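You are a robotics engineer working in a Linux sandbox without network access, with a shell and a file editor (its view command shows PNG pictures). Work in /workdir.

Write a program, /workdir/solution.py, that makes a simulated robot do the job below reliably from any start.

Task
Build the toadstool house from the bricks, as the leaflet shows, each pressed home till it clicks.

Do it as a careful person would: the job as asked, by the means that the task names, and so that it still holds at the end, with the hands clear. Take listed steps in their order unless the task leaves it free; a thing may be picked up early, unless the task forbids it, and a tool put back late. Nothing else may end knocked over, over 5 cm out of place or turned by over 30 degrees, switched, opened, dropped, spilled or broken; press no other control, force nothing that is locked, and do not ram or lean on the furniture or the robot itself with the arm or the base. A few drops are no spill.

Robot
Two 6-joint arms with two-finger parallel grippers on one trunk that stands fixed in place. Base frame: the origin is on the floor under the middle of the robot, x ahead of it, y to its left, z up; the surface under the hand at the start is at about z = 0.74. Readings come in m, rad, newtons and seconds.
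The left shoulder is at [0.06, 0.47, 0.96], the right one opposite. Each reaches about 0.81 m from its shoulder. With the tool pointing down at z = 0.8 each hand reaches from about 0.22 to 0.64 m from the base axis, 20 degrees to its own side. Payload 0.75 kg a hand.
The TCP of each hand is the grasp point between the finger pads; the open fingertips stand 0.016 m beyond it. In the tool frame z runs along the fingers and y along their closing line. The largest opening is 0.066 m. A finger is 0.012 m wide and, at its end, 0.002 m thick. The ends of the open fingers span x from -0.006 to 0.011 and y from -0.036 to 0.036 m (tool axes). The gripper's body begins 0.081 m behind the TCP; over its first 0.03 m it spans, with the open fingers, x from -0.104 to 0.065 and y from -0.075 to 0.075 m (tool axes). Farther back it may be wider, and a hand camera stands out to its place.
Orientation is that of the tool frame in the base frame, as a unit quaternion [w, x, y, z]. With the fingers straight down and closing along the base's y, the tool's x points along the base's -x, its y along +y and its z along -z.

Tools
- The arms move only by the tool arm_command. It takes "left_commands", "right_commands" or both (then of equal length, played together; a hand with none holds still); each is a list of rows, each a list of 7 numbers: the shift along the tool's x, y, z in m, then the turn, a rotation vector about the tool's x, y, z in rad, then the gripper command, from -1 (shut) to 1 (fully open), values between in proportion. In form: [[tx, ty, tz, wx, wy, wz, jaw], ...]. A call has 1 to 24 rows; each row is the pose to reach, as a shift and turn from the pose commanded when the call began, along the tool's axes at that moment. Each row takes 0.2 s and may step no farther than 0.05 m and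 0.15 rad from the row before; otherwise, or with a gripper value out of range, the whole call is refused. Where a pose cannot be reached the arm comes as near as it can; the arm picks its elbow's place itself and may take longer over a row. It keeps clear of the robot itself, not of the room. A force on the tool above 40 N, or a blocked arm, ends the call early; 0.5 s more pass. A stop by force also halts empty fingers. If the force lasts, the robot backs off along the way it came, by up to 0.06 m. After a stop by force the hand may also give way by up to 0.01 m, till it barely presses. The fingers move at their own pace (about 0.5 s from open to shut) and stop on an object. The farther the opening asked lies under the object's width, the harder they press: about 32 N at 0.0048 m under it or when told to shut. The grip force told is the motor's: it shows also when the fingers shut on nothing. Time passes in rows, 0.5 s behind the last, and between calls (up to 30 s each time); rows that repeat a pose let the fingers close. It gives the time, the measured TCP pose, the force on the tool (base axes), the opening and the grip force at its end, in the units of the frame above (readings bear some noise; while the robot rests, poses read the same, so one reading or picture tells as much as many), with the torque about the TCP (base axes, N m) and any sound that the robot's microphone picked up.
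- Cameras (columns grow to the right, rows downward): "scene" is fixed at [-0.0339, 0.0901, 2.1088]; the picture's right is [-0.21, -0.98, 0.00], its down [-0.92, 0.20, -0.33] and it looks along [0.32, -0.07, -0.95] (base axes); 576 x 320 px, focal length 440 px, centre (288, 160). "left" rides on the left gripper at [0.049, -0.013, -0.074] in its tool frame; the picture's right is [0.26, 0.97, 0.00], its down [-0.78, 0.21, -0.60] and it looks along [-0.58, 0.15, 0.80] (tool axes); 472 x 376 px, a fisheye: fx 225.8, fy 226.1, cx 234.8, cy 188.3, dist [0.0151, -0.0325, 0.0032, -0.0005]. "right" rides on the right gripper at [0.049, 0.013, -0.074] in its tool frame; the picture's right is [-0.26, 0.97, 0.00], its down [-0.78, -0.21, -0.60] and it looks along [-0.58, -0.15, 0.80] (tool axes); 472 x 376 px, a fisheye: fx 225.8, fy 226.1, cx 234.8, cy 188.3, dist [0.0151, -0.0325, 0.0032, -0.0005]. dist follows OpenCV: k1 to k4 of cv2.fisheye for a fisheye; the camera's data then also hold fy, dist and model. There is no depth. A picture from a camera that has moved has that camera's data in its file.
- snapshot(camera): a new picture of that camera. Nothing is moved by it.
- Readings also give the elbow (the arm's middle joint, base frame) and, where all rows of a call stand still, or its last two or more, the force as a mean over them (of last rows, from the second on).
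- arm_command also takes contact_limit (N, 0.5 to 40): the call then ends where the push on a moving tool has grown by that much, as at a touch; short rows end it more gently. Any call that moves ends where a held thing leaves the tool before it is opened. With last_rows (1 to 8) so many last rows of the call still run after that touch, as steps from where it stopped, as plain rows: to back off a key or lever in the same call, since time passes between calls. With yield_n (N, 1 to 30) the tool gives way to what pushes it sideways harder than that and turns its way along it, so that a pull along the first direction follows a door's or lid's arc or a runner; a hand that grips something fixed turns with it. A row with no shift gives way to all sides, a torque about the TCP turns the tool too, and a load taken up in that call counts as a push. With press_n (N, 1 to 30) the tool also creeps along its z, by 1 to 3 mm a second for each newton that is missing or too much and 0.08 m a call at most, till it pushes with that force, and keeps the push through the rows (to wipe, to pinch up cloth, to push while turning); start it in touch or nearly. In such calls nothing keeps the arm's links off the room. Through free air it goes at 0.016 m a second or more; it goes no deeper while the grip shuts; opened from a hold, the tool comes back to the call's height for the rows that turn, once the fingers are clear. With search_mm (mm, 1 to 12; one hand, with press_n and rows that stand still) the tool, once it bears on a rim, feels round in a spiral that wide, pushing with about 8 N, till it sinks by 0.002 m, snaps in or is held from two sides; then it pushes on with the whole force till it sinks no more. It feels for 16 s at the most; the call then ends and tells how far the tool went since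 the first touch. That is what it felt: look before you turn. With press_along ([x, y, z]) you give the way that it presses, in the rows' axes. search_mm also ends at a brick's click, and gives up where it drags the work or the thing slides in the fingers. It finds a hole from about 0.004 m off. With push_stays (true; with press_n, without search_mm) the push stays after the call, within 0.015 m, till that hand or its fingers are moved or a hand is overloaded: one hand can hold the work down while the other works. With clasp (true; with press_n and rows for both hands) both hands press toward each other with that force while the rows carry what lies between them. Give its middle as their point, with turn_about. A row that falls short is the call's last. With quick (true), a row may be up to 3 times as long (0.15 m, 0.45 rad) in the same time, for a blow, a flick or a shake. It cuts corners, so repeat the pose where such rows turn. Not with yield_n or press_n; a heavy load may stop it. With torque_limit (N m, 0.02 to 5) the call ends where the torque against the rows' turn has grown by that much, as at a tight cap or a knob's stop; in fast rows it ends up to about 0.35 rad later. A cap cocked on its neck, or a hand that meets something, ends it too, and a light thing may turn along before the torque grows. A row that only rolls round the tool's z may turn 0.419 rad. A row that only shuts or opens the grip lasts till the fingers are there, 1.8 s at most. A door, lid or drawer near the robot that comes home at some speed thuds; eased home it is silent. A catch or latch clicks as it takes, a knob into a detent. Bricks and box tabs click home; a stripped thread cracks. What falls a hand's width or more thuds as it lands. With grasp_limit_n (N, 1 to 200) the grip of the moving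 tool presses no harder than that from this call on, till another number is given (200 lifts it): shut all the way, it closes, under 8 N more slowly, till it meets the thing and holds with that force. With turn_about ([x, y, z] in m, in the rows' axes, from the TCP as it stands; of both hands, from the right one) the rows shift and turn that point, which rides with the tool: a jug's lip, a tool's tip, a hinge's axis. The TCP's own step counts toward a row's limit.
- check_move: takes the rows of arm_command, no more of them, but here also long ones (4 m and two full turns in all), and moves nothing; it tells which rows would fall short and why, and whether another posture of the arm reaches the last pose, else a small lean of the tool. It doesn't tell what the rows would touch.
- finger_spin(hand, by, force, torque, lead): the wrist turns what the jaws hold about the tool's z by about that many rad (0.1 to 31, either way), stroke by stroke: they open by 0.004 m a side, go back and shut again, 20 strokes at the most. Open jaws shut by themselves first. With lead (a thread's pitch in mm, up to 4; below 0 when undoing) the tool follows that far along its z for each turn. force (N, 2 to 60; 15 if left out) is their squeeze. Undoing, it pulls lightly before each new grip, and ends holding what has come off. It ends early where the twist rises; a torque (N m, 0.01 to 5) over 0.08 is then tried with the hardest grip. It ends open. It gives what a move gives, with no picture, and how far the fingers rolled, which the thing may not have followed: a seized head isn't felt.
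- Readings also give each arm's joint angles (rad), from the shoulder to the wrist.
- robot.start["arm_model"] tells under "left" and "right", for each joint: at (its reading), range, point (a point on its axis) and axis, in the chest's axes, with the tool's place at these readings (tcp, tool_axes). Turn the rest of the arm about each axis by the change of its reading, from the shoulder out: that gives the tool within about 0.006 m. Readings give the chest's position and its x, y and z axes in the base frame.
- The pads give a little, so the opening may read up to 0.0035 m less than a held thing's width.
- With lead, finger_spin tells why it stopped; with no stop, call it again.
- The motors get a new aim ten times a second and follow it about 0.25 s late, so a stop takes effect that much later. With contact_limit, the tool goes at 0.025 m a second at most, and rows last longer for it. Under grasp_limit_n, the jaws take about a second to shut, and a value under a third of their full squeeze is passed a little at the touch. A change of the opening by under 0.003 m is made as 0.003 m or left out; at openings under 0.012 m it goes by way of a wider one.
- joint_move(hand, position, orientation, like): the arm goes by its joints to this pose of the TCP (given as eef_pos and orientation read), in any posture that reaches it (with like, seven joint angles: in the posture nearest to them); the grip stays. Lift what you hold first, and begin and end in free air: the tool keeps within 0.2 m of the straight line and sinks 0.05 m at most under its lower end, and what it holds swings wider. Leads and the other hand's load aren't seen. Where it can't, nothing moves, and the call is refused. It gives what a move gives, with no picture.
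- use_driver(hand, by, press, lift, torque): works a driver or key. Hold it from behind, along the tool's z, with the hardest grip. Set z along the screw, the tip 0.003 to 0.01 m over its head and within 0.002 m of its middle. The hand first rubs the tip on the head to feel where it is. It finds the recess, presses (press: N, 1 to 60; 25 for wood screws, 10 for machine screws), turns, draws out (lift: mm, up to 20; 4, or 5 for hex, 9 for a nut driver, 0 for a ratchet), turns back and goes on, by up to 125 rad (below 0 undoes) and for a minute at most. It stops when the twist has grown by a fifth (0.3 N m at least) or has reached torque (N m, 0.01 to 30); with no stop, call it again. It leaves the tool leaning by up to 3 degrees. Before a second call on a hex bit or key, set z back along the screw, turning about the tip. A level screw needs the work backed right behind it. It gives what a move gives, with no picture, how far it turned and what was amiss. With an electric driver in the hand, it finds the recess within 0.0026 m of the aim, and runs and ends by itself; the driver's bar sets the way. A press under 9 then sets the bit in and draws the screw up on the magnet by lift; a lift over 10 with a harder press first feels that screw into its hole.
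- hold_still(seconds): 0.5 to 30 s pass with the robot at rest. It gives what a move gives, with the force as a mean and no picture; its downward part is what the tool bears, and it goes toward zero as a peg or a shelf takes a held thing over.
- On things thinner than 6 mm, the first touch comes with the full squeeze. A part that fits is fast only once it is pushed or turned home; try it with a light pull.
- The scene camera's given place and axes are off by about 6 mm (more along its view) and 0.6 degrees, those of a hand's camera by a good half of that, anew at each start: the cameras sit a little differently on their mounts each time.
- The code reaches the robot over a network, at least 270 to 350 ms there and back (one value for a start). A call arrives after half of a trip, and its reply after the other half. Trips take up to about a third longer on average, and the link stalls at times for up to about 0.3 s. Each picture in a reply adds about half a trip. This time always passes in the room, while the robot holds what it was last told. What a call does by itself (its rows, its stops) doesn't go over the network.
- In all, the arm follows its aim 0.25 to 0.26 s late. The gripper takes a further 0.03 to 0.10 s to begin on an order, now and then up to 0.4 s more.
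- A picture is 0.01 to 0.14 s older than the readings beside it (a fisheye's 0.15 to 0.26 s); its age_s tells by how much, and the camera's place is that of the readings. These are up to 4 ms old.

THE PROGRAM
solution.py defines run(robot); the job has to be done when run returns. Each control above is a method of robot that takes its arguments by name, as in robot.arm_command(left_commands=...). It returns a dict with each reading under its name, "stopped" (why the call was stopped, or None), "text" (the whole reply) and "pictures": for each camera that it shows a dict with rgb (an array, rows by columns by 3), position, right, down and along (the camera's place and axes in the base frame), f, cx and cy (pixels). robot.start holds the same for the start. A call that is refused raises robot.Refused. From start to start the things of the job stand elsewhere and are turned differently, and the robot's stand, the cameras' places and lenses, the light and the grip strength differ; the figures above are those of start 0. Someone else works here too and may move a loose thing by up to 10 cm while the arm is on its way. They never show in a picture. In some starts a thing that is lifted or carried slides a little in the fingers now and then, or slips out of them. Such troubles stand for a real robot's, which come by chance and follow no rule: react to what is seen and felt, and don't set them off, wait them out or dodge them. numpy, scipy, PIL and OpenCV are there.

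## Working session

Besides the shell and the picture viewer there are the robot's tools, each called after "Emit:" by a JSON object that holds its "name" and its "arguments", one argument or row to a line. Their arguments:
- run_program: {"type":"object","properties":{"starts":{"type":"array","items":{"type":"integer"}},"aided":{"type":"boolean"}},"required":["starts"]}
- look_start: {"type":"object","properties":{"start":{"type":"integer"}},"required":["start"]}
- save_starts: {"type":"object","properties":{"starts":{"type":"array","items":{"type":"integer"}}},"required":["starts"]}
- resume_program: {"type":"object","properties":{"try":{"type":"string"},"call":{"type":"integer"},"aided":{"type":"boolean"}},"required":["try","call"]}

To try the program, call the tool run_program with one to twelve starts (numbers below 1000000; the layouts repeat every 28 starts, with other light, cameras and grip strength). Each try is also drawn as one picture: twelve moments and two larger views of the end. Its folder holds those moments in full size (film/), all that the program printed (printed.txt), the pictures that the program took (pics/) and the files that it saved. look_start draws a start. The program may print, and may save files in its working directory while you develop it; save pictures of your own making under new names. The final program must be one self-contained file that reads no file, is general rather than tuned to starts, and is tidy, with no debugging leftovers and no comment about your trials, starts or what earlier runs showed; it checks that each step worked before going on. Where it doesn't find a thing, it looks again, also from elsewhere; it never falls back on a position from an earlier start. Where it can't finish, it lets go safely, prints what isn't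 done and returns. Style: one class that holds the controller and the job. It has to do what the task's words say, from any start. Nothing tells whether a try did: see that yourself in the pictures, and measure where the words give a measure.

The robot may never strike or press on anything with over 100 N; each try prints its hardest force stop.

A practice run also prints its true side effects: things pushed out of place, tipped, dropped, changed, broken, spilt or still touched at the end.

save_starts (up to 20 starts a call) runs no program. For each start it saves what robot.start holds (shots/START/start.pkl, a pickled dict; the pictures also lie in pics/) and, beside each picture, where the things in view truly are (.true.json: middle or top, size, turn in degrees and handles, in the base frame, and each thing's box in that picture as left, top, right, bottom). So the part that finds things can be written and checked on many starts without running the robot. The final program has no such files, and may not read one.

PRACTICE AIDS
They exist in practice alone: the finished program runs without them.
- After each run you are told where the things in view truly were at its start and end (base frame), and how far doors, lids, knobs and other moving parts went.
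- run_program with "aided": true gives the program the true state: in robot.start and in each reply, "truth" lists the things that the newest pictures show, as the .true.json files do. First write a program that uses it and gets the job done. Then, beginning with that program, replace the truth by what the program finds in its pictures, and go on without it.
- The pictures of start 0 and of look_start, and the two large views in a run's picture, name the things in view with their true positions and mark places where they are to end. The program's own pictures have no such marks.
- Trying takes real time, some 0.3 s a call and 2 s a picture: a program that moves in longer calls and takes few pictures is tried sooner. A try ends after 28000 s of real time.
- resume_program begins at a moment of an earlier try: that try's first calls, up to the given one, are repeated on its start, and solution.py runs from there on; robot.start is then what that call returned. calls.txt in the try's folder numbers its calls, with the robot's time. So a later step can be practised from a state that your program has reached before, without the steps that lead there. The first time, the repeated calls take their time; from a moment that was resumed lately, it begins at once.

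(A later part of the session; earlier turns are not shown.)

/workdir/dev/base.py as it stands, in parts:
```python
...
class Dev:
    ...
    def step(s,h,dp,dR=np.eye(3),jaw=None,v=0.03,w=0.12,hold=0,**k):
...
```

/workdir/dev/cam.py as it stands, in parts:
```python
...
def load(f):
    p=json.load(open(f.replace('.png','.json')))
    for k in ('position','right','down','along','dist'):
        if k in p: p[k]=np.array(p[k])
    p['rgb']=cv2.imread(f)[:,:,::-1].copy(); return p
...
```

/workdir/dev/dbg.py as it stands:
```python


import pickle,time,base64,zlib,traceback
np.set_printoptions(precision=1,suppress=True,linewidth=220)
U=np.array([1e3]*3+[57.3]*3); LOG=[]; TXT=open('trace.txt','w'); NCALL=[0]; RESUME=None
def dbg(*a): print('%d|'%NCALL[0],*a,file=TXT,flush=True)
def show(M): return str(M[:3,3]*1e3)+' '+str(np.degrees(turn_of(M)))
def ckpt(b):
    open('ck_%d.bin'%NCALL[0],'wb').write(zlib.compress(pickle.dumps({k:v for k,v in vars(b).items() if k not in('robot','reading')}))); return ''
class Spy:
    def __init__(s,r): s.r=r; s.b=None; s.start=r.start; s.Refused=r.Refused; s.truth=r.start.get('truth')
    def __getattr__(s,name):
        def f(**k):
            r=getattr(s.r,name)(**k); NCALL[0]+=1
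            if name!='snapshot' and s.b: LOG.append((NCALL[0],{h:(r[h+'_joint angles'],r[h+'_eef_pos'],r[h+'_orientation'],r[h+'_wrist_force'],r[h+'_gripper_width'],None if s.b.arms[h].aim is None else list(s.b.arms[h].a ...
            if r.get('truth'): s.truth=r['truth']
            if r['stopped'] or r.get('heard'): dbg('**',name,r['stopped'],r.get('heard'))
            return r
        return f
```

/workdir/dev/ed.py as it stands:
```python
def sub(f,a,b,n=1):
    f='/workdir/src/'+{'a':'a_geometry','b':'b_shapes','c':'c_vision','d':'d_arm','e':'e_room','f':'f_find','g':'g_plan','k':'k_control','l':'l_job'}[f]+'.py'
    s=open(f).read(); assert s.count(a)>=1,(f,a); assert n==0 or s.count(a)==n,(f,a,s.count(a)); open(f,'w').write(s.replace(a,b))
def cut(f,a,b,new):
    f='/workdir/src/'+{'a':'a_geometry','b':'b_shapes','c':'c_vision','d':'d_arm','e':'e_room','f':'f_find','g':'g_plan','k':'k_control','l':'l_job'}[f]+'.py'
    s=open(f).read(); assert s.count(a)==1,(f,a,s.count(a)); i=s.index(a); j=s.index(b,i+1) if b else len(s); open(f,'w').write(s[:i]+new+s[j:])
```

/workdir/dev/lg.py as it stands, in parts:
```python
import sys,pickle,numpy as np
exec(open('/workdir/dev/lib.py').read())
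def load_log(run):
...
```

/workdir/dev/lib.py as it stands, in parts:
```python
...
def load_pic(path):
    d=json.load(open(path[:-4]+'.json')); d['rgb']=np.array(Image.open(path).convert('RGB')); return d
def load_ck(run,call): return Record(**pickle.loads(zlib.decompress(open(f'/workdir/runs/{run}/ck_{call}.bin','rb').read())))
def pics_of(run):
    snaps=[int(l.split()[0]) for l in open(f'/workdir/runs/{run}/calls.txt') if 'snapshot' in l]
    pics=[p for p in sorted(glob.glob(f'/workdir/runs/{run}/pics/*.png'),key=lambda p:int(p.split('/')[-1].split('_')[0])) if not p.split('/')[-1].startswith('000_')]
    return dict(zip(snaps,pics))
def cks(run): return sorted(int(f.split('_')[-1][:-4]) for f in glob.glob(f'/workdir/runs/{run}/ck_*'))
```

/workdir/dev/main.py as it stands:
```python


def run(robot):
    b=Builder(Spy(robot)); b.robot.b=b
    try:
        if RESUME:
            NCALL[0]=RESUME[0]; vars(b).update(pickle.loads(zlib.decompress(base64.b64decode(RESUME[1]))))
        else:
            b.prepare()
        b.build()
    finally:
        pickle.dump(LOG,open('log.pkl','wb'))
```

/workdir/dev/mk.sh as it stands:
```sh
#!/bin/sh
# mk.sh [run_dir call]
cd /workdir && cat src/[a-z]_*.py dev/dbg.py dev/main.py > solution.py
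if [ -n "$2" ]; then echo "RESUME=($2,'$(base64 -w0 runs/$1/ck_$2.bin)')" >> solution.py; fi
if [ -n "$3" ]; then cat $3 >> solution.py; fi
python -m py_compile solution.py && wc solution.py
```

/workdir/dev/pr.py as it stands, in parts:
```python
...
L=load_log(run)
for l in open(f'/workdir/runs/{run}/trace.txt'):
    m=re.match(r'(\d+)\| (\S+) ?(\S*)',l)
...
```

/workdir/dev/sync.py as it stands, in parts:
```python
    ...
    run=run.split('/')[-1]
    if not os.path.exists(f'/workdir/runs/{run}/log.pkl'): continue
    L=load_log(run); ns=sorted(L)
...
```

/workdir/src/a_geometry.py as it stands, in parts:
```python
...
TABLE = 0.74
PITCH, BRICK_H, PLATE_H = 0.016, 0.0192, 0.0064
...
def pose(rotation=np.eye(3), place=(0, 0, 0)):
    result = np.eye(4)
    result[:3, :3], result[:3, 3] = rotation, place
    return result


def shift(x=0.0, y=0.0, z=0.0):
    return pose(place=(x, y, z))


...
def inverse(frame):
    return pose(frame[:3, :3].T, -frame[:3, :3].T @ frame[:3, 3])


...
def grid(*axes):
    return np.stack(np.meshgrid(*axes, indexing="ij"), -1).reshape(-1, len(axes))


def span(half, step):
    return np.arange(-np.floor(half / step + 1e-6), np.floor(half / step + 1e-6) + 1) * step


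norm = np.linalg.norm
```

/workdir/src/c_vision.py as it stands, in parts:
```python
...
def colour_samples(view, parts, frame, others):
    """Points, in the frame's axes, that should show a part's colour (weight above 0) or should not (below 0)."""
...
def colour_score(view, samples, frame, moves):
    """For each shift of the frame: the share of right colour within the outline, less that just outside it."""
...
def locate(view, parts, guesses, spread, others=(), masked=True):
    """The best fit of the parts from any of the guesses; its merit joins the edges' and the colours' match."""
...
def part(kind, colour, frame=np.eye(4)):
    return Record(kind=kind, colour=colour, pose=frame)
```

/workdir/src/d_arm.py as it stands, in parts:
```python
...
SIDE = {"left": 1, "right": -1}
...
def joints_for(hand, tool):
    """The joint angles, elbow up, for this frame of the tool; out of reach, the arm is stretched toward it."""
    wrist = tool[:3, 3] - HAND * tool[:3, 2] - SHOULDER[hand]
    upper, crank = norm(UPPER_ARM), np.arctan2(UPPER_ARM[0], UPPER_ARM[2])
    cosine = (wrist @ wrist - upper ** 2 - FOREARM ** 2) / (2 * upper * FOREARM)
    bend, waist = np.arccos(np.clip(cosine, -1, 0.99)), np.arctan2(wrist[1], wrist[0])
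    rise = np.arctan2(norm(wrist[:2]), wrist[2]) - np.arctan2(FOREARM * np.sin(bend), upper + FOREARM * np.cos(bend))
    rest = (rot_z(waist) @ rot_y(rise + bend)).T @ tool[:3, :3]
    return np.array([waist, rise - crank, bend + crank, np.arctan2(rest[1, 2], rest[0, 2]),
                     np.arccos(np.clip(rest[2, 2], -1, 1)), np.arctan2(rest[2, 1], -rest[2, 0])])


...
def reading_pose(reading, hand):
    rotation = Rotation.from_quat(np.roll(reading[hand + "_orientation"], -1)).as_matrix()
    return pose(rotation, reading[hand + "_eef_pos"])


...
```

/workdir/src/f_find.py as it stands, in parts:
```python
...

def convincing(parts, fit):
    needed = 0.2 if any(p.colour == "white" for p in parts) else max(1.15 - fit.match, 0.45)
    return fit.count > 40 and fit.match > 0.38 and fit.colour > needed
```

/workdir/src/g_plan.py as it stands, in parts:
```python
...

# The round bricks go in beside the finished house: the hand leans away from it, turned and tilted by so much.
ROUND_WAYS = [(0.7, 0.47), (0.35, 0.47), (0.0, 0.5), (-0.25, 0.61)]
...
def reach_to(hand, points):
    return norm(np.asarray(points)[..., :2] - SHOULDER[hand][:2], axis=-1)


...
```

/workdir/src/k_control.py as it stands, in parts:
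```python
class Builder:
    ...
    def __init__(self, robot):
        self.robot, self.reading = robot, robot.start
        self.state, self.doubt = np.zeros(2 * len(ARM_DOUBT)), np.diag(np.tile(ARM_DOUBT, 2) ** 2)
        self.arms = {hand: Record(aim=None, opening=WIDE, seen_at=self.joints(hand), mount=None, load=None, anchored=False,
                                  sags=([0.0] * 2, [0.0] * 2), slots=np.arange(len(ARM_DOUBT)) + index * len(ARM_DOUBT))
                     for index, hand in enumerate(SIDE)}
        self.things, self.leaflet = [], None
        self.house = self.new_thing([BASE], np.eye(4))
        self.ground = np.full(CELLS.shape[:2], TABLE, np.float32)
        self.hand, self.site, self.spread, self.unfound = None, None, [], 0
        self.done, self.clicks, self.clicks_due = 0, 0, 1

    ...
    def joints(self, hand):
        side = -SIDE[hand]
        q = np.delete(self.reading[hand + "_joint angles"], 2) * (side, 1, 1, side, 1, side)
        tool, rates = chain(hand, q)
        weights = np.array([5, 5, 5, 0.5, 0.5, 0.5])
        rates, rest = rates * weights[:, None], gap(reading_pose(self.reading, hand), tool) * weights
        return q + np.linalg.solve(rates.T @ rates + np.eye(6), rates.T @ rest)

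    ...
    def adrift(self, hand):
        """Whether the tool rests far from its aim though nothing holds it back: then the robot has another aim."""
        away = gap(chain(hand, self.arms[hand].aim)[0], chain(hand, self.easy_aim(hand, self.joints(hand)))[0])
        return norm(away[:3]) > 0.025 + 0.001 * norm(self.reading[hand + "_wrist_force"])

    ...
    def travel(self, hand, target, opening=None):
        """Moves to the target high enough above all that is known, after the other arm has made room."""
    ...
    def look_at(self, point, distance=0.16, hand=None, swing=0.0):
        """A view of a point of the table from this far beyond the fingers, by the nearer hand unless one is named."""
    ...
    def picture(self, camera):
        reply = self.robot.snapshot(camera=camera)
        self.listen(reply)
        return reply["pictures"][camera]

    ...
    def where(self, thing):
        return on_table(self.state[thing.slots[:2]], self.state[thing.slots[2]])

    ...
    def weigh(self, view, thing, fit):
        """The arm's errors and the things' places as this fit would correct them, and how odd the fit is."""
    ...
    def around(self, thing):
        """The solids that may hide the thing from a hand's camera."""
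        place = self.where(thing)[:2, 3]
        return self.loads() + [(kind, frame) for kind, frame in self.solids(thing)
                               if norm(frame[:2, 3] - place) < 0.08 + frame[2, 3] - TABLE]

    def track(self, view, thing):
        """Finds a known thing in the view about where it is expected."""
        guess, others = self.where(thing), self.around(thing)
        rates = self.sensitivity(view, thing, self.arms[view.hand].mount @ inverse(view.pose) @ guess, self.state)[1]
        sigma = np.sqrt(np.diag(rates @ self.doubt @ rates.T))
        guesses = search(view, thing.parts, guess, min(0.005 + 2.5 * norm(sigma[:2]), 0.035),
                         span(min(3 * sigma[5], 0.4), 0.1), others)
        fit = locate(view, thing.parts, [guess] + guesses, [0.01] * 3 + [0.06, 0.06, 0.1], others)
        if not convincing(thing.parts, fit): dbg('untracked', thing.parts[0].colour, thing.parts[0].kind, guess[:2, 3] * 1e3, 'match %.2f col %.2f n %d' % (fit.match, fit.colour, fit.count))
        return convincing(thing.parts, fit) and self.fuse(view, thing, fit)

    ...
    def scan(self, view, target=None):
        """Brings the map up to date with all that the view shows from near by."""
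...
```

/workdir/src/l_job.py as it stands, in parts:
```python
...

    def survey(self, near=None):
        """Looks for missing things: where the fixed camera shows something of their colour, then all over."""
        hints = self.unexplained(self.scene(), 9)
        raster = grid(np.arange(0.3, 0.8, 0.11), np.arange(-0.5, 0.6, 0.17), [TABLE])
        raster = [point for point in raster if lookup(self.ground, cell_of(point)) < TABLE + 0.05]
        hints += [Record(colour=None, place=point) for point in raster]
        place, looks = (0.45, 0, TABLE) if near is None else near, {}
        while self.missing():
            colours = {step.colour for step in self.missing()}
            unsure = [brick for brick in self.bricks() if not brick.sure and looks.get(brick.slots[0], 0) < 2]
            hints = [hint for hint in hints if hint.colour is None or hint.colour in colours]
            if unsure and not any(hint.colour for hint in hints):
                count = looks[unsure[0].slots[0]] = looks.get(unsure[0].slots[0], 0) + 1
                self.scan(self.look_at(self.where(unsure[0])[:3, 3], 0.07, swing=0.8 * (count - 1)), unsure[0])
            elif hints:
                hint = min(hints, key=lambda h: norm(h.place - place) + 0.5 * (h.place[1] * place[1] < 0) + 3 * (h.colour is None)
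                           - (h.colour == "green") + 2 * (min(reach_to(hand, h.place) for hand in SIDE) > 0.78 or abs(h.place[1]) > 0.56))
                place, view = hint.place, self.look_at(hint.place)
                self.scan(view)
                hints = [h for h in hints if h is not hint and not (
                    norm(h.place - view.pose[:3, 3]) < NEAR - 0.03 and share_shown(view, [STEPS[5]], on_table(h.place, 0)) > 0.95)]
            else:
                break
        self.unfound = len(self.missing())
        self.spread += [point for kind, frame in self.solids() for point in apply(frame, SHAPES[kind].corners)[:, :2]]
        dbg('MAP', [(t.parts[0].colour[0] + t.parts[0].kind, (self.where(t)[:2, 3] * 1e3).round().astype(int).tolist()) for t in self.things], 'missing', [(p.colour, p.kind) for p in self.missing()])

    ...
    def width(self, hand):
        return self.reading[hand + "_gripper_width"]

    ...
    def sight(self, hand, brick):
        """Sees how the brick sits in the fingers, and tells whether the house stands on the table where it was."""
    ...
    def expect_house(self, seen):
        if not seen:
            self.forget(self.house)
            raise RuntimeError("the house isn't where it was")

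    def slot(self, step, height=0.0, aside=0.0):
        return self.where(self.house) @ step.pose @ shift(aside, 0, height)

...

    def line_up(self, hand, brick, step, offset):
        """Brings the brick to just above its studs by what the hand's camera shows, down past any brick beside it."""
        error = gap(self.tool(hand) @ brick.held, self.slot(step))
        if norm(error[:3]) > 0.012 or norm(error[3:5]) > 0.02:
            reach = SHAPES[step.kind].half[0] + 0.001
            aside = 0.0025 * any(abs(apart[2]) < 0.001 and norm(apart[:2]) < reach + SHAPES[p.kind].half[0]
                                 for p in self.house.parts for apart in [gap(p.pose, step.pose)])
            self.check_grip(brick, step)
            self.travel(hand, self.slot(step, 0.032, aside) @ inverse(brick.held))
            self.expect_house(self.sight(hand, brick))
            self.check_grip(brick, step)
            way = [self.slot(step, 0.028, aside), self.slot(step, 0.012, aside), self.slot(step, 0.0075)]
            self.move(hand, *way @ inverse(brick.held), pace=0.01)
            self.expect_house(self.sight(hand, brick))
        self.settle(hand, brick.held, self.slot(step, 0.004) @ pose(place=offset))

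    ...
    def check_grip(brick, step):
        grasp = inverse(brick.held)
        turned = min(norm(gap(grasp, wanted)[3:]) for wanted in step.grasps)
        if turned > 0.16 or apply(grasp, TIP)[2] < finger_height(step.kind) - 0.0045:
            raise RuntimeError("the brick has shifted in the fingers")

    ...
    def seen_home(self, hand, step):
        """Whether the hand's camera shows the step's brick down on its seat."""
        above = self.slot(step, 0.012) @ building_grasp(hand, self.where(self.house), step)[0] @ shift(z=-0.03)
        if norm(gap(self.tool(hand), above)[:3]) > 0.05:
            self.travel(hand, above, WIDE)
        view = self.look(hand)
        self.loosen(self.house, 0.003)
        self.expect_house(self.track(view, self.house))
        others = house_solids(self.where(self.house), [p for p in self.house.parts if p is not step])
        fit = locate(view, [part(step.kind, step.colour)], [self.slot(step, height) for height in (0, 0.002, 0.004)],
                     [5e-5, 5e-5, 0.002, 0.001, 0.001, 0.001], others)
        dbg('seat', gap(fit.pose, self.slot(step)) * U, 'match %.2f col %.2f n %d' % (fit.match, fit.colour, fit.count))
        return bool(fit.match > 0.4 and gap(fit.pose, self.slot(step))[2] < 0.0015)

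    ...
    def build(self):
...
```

View /tmp/m.png

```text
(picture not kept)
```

```bash
cd /workdir; export OMP_NUM_THREADS=1 OPENBLAS_NUM_THREADS=1
cat > dev/replay.py <<'E'
"""Replays a recorded try (open loop) with the current source. replay(run, ck, until, patch)"""
exec(open('/workdir/dev/lib.py').read())
import traceback,re
U=np.array([1e3]*3+[57.3]*3); NCALL=[0]; VERB=[False]
def dbg(*a):
    if VERB[0]: print('%d|'%NCALL[0],*a)
def ckpt(b): return ''
class Done(BaseException): pass
class Rep:
    class Refused(Exception): pass
    def __init__(s,run,until):
        s.log=dict(pickle.load(open(f'/workdir/runs/{run}/log.pkl','rb'))); s.pics=pics_of(run); s.until=until; s.ev={}
        for l in open(f'/workdir/runs/{run}/trace.txt'):
            if '| ** ' in l:
                n=int(l.split('|')[0]); r=l.split('| ** ')[1].strip().split(' ',1)[1]
                s.ev[n]=(None if r.startswith('None') else r, r if ('click' in r or 'pop' in r) else None)
            if '| CLIPPED' in l: s.ev.setdefault(-int(l.split('|')[0]),1)
    def reading(s,n):
        k=max(i for i in s.log if i<=n); r={'time_s':0,'text':'out of reach' if -n in s.ev else ''}
        r['stopped'],r['heard']=s.ev.get(n,(None,None))
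        for h,v in s.log[k].items():
            for key,x in zip(('_joint angles','_eef_pos','_orientation','_wrist_force','_gripper_width'),v): r[h+key]=x
        return r
    def __getattr__(s,name):
        def f(**k):
            NCALL[0]+=1; n=NCALL[0]
            if n>s.until: raise Done('end')
            if (name=='snapshot')!=(n in s.pics): raise Done('diverged at %d'%n)
            r=s.reading(n)
            if name=='snapshot':
                if k['camera'] not in s.pics[n]: raise Done('diverged cam at %d'%n)
                r['pictures']={k['camera']:load_pic(s.pics[n])}
            return r
        return f
def replay(run,ck,until,cls=None):
    r=Rep(run,until); NCALL[0]=ck; r.start=r.reading(ck); b=(cls or Builder)(r); vars(b).update(vars(load_ck(run,ck)))
    try: b.build()
    except Done as e: return b,str(e)
    return b,'finished'
E
cat > dev/r1.py <<'E'
exec(open('/workdir/dev/replay.py').read())
class B(Builder):
    def track(s,view,thing):
        if thing is s.house and any(a.load for a in s.arms.values()):
            guess,others=s.where(thing),s.around(thing)
            sp=[0.01]*3+[0.06,0.06,0.1]
            f=locate(view,thing.parts,[guess],sp,others)
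            mv=grid([-PITCH,0,PITCH],[-PITCH,0,PITCH],[0])@f.pose[:3,:3].T
            sc=colour_score(view,colour_samples(view,thing.parts,f.pose,others),f.pose,mv)
            nb=[locate(view,thing.parts,[shift(*m)@f.pose],sp,others) for m in mv[[1,3,5,7]]]
            out=[]
            for g in nb:
                s2=colour_score(view,colour_samples(view,thing.parts,g.pose,others),g.pose,mv); out.append('%.2f/%.2f/%.2f'%(g.merit-f.merit,g.colour,s2.max()-s2[4]))
            print(NCALL[0],len(thing.parts),'h %.0f'%((view.pose[2,3]-TABLE)*1e3),'m %.2f c %.2f'%(f.match,f.colour),'self %.2f'%(np.delete(sc,4).max()-sc[4]),*out,flush=True)
        return super().track(view,thing)
for run in sys.argv[1:]:
    c=cks(run); print(run); print(replay(run,c[0],c[2],B)[1])
E
python - <<'E'
import pickle,numpy as np
L=pickle.load(open('/workdir/dev/layouts.pkl','rb')); print(type(L)); x=L[0] if not isinstance(L,dict) else list(L.values())[0]; print(str(x)[:600])
E
(time python dev/r1.py 032_start41 032_start28 > /tmp/a.txt 2>&1) 2>&1 | grep real & python dev/r1.py 032_start52 032_start30 > /tmp/b.txt 2>&1; wait; cat /tmp/a.txt /tmp/b.txt
```

```text
<class 'dict'>
[('green', 'base', array([0.45 , 0.014]), np.float64(-1.53588974175501)), ('white', '2x2', array([ 0.516, -0.12 ]), np.float64(1.064650843716541)), ('white', '2x2', array([ 0.301, -0.157]), np.float64(1.9722220547535925)), ('yellow', '2x2', array([ 0.295, -0.282]), np.float64(1.064650843716541)), ('yellow', '2x2', array([0.587, 0.064]), np.float64(-1.0995574287564276)), ('white', 'arch', array([ 0.407, -0.416]), np.float64(-2.0943951023931953)), ('red', '2x4', array([0.335, 0.002]), np.float64(0.20943951023931956)), ('red', '2x4', array([ 0.52 , -0.314]), np.float64(1.5533430342749532)), ('whi
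real	0m43.353s
032_start41
65 1 h 133 m 0.88 c 0.97 self 0.01 -0.17/0.67/0.32 -0.53/0.45/0.50 -0.47/0.48/0.47 -0.01/0.98/0.00
67 1 h 106 m 0.88 c 1.00 self -0.00 -0.25/0.74/0.24 -0.54/0.40/0.54 -0.50/0.44/0.50 -0.01/0.99/0.00
74 1 h 109 m 0.87 c 0.99 self 0.01 -0.25/0.73/0.26 -0.55/0.40/0.55 -0.47/0.50/0.46 0.00/1.00/0.00
77 1 h 131 m 0.81 c 0.91 self 0.01 0.11/1.00/0.00 -0.52/0.37/0.52 -0.41/0.48/0.42 -0.00/0.93/0.00
79 1 h 106 m 0.81 c 0.93 self 0.01 0.08/1.00/0.00 -0.54/0.33/0.54 -0.40/0.48/0.40 0.01/0.94/0.00
112 2 h 134 m 0.78 c 0.86 self -0.01 -0.20/0.55/0.23 -0.50/0.41/0.39 -0.78/0.01/0.78 0.12/0.92/0.00
114 2 h 110 m 0.76 c 0.87 self -0.00 -0.11/0.73/0.08 -0.46/0.51/0.28 -0.74/0.11/0.69 0.05/0.95/0.00
end
032_start28
60 1 h 138 m 0.88 c 0.98 self -0.16 -0.09/0.83/0.16 -0.59/0.30/0.63 -0.61/0.27/0.68 -0.08/0.83/0.08
62 1 h 114 m 0.88 c 0.99 self -0.02 -0.19/0.82/0.16 -0.61/0.28/0.64 -0.65/0.26/0.69 -0.05/0.92/0.00
78 2 h 139 m 0.84 c 0.96 self -0.09 -0.15/0.87/0.03 -0.69/0.26/0.65 -0.60/0.34/0.57 -0.37/0.50/0.48
80 2 h 116 m 0.83 c 0.97 self -0.10 -0.14/0.86/0.04 -0.68/0.29/0.61 -0.61/0.33/0.57 -0.44/0.50/0.45
88 2 h 117 m 0.84 c 0.97 self -0.11 -0.16/0.85/0.05 -0.66/0.30/0.61 -0.62/0.34/0.57 -0.45/0.51/0.45
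end
032_start52
98 1 h 130 m 0.76 c 1.00 self -0.01 -0.15/0.73/0.27 -0.49/0.45/0.50 -0.46/0.47/0.50 -0.01/0.98/0.00
100 1 h 103 m 0.79 c 1.00 self 0.00 -0.21/0.78/0.21 -0.53/0.40/0.54 -0.45/0.46/0.49 -0.01/1.00/0.00
114 1 h 106 m 0.76 c 0.99 self 0.00 -0.18/0.78/0.20 -0.49/0.43/0.51 -0.41/0.48/0.47 0.01/1.00/0.00
117 1 h 129 m 0.70 c 0.95 self -0.02 0.05/0.99/0.00 -0.49/0.41/0.49 -0.37/0.51/0.40 -0.02/0.91/0.00
119 1 h 107 m 0.73 c 0.81 self 0.14 0.08/0.97/0.00 -0.49/0.25/0.64 -0.36/0.35/0.54 0.06/0.95/0.00
167 2 h 130 m 0.66 c 0.83 self -0.03 -0.14/0.65/0.10 -0.47/0.40/0.38 -0.73/-0.00/0.77 0.09/0.87/0.00
169 2 h 102 m 0.64 c 0.83 self 0.01 -0.09/0.69/0.07 -0.42/0.49/0.29 -0.58/0.27/0.52 0.05/0.90/0.00
end
032_start30
85 1 h 129 m 0.89 c 1.00 self -0.02 -0.18/0.69/0.31 -0.53/0.45/0.50 -0.49/0.49/0.48 -0.03/0.97/0.00
87 1 h 102 m 0.85 c 0.99 self -0.00 -0.21/0.79/0.21 -0.54/0.40/0.54 -0.49/0.43/0.51 0.01/0.99/0.00
105 2 h 128 m 0.86 c 0.97 self -0.21 -0.19/0.78/0.12 -0.60/0.41/0.49 -0.78/0.12/0.79 -0.23/0.71/0.27
107 2 h 104 m 0.84 c 0.95 self -0.08 -0.11/0.88/0.01 -0.58/0.43/0.45 -0.65/0.38/0.51 -0.33/0.64/0.28
end
```

```bash
cd /workdir; export OMP_NUM_THREADS=1 OPENBLAS_NUM_THREADS=1
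python - <<'E'
import pickle,numpy as np
L=pickle.load(open('/workdir/dev/layouts.pkl','rb')); P=np.array([t[2] for v in L.values() for t in v if t[1]!='leaflet']); print(P.min(0),P.max(0),np.percentile(P,[2,98],axis=0))
exec(open('dev/ed.py').read())
sub('f','''def convincing(parts, fit):''','''def stud_off(view, parts, frame, others):
    """Whether the colours' outline fits clearly better a stud farther, as where only the studs have been matched."""
    moves = grid(span(PITCH, PITCH), span(PITCH, PITCH), [0]) @ frame[:3, :3].T
    scores = colour_score(view, colour_samples(view, parts, frame, others), frame, moves)
    return scores.max() > scores[4] + 0.1


def convincing(parts, fit):''')
cut('k','''        fit = locate(view, thing.parts, [guess] + guesses,''','''        if not convincing(thing.parts, fit): dbg''','''        fits = [locate(view, thing.parts, [start], [0.01] * 3 + [0.06, 0.06, 0.1], others) for start in [guess] + guesses]
        fit = max(fits, key=lambda fit: fit.merit - 0.004 * min(self.weigh(view, thing, fit).oddness, 25))
        if thing is self.house and stud_off(view, thing.parts, fit.pose, others):
            dbg('STUD OFF', 'match %.2f col %.2f n %d' % (fit.match, fit.colour, fit.count))
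            return False
''')
E
cat > dev/r2.py <<'E'
exec(open('/workdir/dev/replay.py').read())
_so=stud_off; S=[]
def stud_off(view, parts, frame, others):
    mv=grid(span(PITCH, PITCH), span(PITCH, PITCH), [0]) @ frame[:3, :3].T
    sc=colour_score(view, colour_samples(view, parts, frame, others), frame, mv); S.append((round(float(np.delete(sc,4).max()-sc[4]),2),NCALL[0],len(parts)))
    return False
for run in sys.argv[1:]:
    c=cks(run); S.clear(); r=replay(run,c[0],9999)[1]; print(run,r,c[-1],len(S),sorted(S)[::-1][:6],flush=True)
E
(time python dev/r2.py 032_start41 032_start28 032_start31 032_start36 > /tmp/a.txt 2>&1) 2>&1 | grep real & python dev/r2.py 032_start52 032_start30 032_start34 032_start39 > /tmp/b.txt 2>&1; wait; cat /tmp/a.txt /tmp/b.txt
```

```text
[ 0.264 -0.416] [0.736 0.557] [[ 0.28288 -0.36508]
 [ 0.642    0.43836]]
real	4m8.767s
With 0 of 17 bricks built in: the hand doesn't come over the studs
032_start41 diverged at 77 595 6 [(0.01, 74, 1), (0.01, 65, 1), (-0.0, 67, 1), (-0.21, 16, 1), (-0.28, 45, 1), (-0.31, 39, 1)]
The house is built.
032_start28 finished 620 64 [(-0.02, 62, 1), (-0.07, 571, 16), (-0.07, 501, 14), (-0.08, 503, 14), (-0.09, 78, 2), (-0.09, 72, 2)]
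The house is built.
032_start31 finished 583 62 [(-0.01, 68, 1), (-0.03, 78, 1), (-0.06, 551, 16), (-0.06, 495, 15), (-0.06, 311, 8), (-0.06, 66, 1)]
032_start36 diverged cam at 226 688 16 [(-0.04, 123, 1), (-0.07, 121, 1), (-0.12, 185, 3), (-0.13, 158, 2), (-0.15, 147, 2), (-0.25, 145, 2)]
With 0 of 17 bricks built in: the hand doesn't come over the studs
032_start52 diverged at 117 656 8 [(0.0, 114, 1), (0.0, 100, 1), (-0.01, 98, 1), (-0.23, 42, 1), (-0.25, 30, 1), (-0.25, 17, 1)]
032_start30 diverged at 605 637 58 [(-0.0, 87, 1), (-0.02, 85, 1), (-0.03, 334, 8), (-0.03, 291, 7), (-0.07, 336, 8), (-0.07, 254, 6)]
The house is built.
032_start34 finished 585 58 [(-0.02, 100, 1), (-0.02, 90, 1), (-0.02, 81, 1), (-0.05, 322, 8), (-0.06, 572, 17), (-0.09, 324, 8)]
While pressing: the left arm was stopped: stopped in row 3 (left hand): the force on the tool passed its limit at 40 N (the readings are from after the stop); the commanded pose is now the measured one None
The house is built.
032_start39 finished 648 65 [(-0.0, 79, 1), (-0.03, 344, 8), (-0.03, 87, 1), (-0.03, 77, 1), (-0.09, 146, 3), (-0.11, 634, 17)]
```

```bash
cd /workdir; export OMP_NUM_THREADS=1 OPENBLAS_NUM_THREADS=1
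python - <<'E'
exec(open('dev/ed.py').read())
sub('k','self.hand, self.site, self.spread, self.unfound = None, None, [], 0','self.hand, self.site, self.spread, self.unfound, self.surveys = None, None, [], 0, 0')
sub('l','''        raster = grid(np.arange(0.3, 0.8, 0.11), np.arange(-0.5, 0.6, 0.17), [TABLE])
''','''        raster = grid(np.arange(0.26, 0.75, 0.06), np.arange(-0.48, 0.57, 0.065), [TABLE])
''')
sub('l','''        place, looks = (0.45, 0, TABLE) if near is None else near, {}
''','''        place, looks, swing = (0.45, 0, TABLE), {}, (0, 0.7, -0.7)[self.surveys % 3]
        self.surveys += 1
''')
sub('l','def survey(self, near=None):','def survey(self):')
cut('l','''                hint = min(hints, key=lambda h:''','''                self.scan(view)''','''                hint = min(hints, key=lambda h: self.detour(h, place))
                place, view = hint.place, self.look_at(hint.place, swing=swing * (hint.colour is None))
''')
sub('l','''    def survey(self):''','''    def detour(self, hint, place):
        """The cost of looking at this hint next: the base plate comes first, bare table far from all things last."""
        remote = min(reach_to(hand, hint.place) for hand in SIDE) > 0.78 or abs(hint.place[1]) > 0.57
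        lonely = min((norm(self.where(thing)[:3, 3] - hint.place) for thing in self.things), default=0) > 0.16
        return (norm(hint.place - place) + 0.5 * (hint.place[1] * place[1] < 0) + 2 * remote - (hint.colour == "green")
                + (3 + lonely) * (hint.colour is None))

    def survey(self):''')
sub('l','''            self.check_grip(brick, step)
            self.travel(hand, self.slot(step, 0.032, aside) @ inverse(brick.held))
''','''            self.check_grip(brick, step)
            if len(self.house.parts) < 3:
                self.count_studs(hand, brick, step)
            self.travel(hand, self.slot(step, 0.032, aside) @ inverse(brick.held))
''')
sub('l','''    def line_up(self, hand, brick, step, offset):''','''    def count_studs(self, hand, brick, step):
        """Sights the base plate from over its middle, where a short edge shows that tells one stud from the next."""
        tool = self.slot(step, 0.05) @ inverse(brick.held)
        self.travel(hand, tool @ shift((inverse(tool) @ self.where(self.house))[0, 3] + 0.012))
        self.expect_house(self.sight(hand, brick))

    def line_up(self, hand, brick, step, offset):''')
sub('l','''        return bool(fit.match > 0.4 and gap''','''        beside = [self.slot(step) @ shift(*move) for move in PITCH * np.r_[np.eye(2), -np.eye(2)]]
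        if len(self.house.parts) < 4 and fit.match < 0.5:
            if locate(view, [part(step.kind, step.colour)], beside, [0.001] * 6, others).match > fit.match + 0.25:
                raise RuntimeError("the brick sits on the wrong studs")
        return bool(fit.match > 0.4 and gap''')
E
grep -n "survey(" src/*; dev/mk.sh; cp -r src bak/src_033
python dev/tries.py none 032 | head -30; grep -h " seat " runs/03[12]_*/trace.txt | awk '{for(i=1;i<=NF;i++) if($i=="match") print $(i+1)}' | sort -n | head -20 | tr '\n' ' '
```

```text
src/l_job.py:41:    def survey(self):
src/l_job.py:517:            self.survey()
src/l_job.py:604:                    self.survey()
  1857  12066 102641 solution.py
[(0.3, 71, 66), (0.5, 68, 60), (0.7, 58, 45), (0.9, 28, 15), (1.2, 20, 7), (1.6, 5, 1), (9, 1, 0)]
first try ok 0.77 settles [ 0 17 52 42 29 35 19 20 13  7  4 13] stops 2 thumbs 8 thumb clicks 6
0.32 0.34 0.36 0.39 0.40 0.42 0.44 0.47 0.47 0.47 0.48 0.50 0.50 0.51 0.51 0.53 0.53 0.54 0.54 0.54 
```

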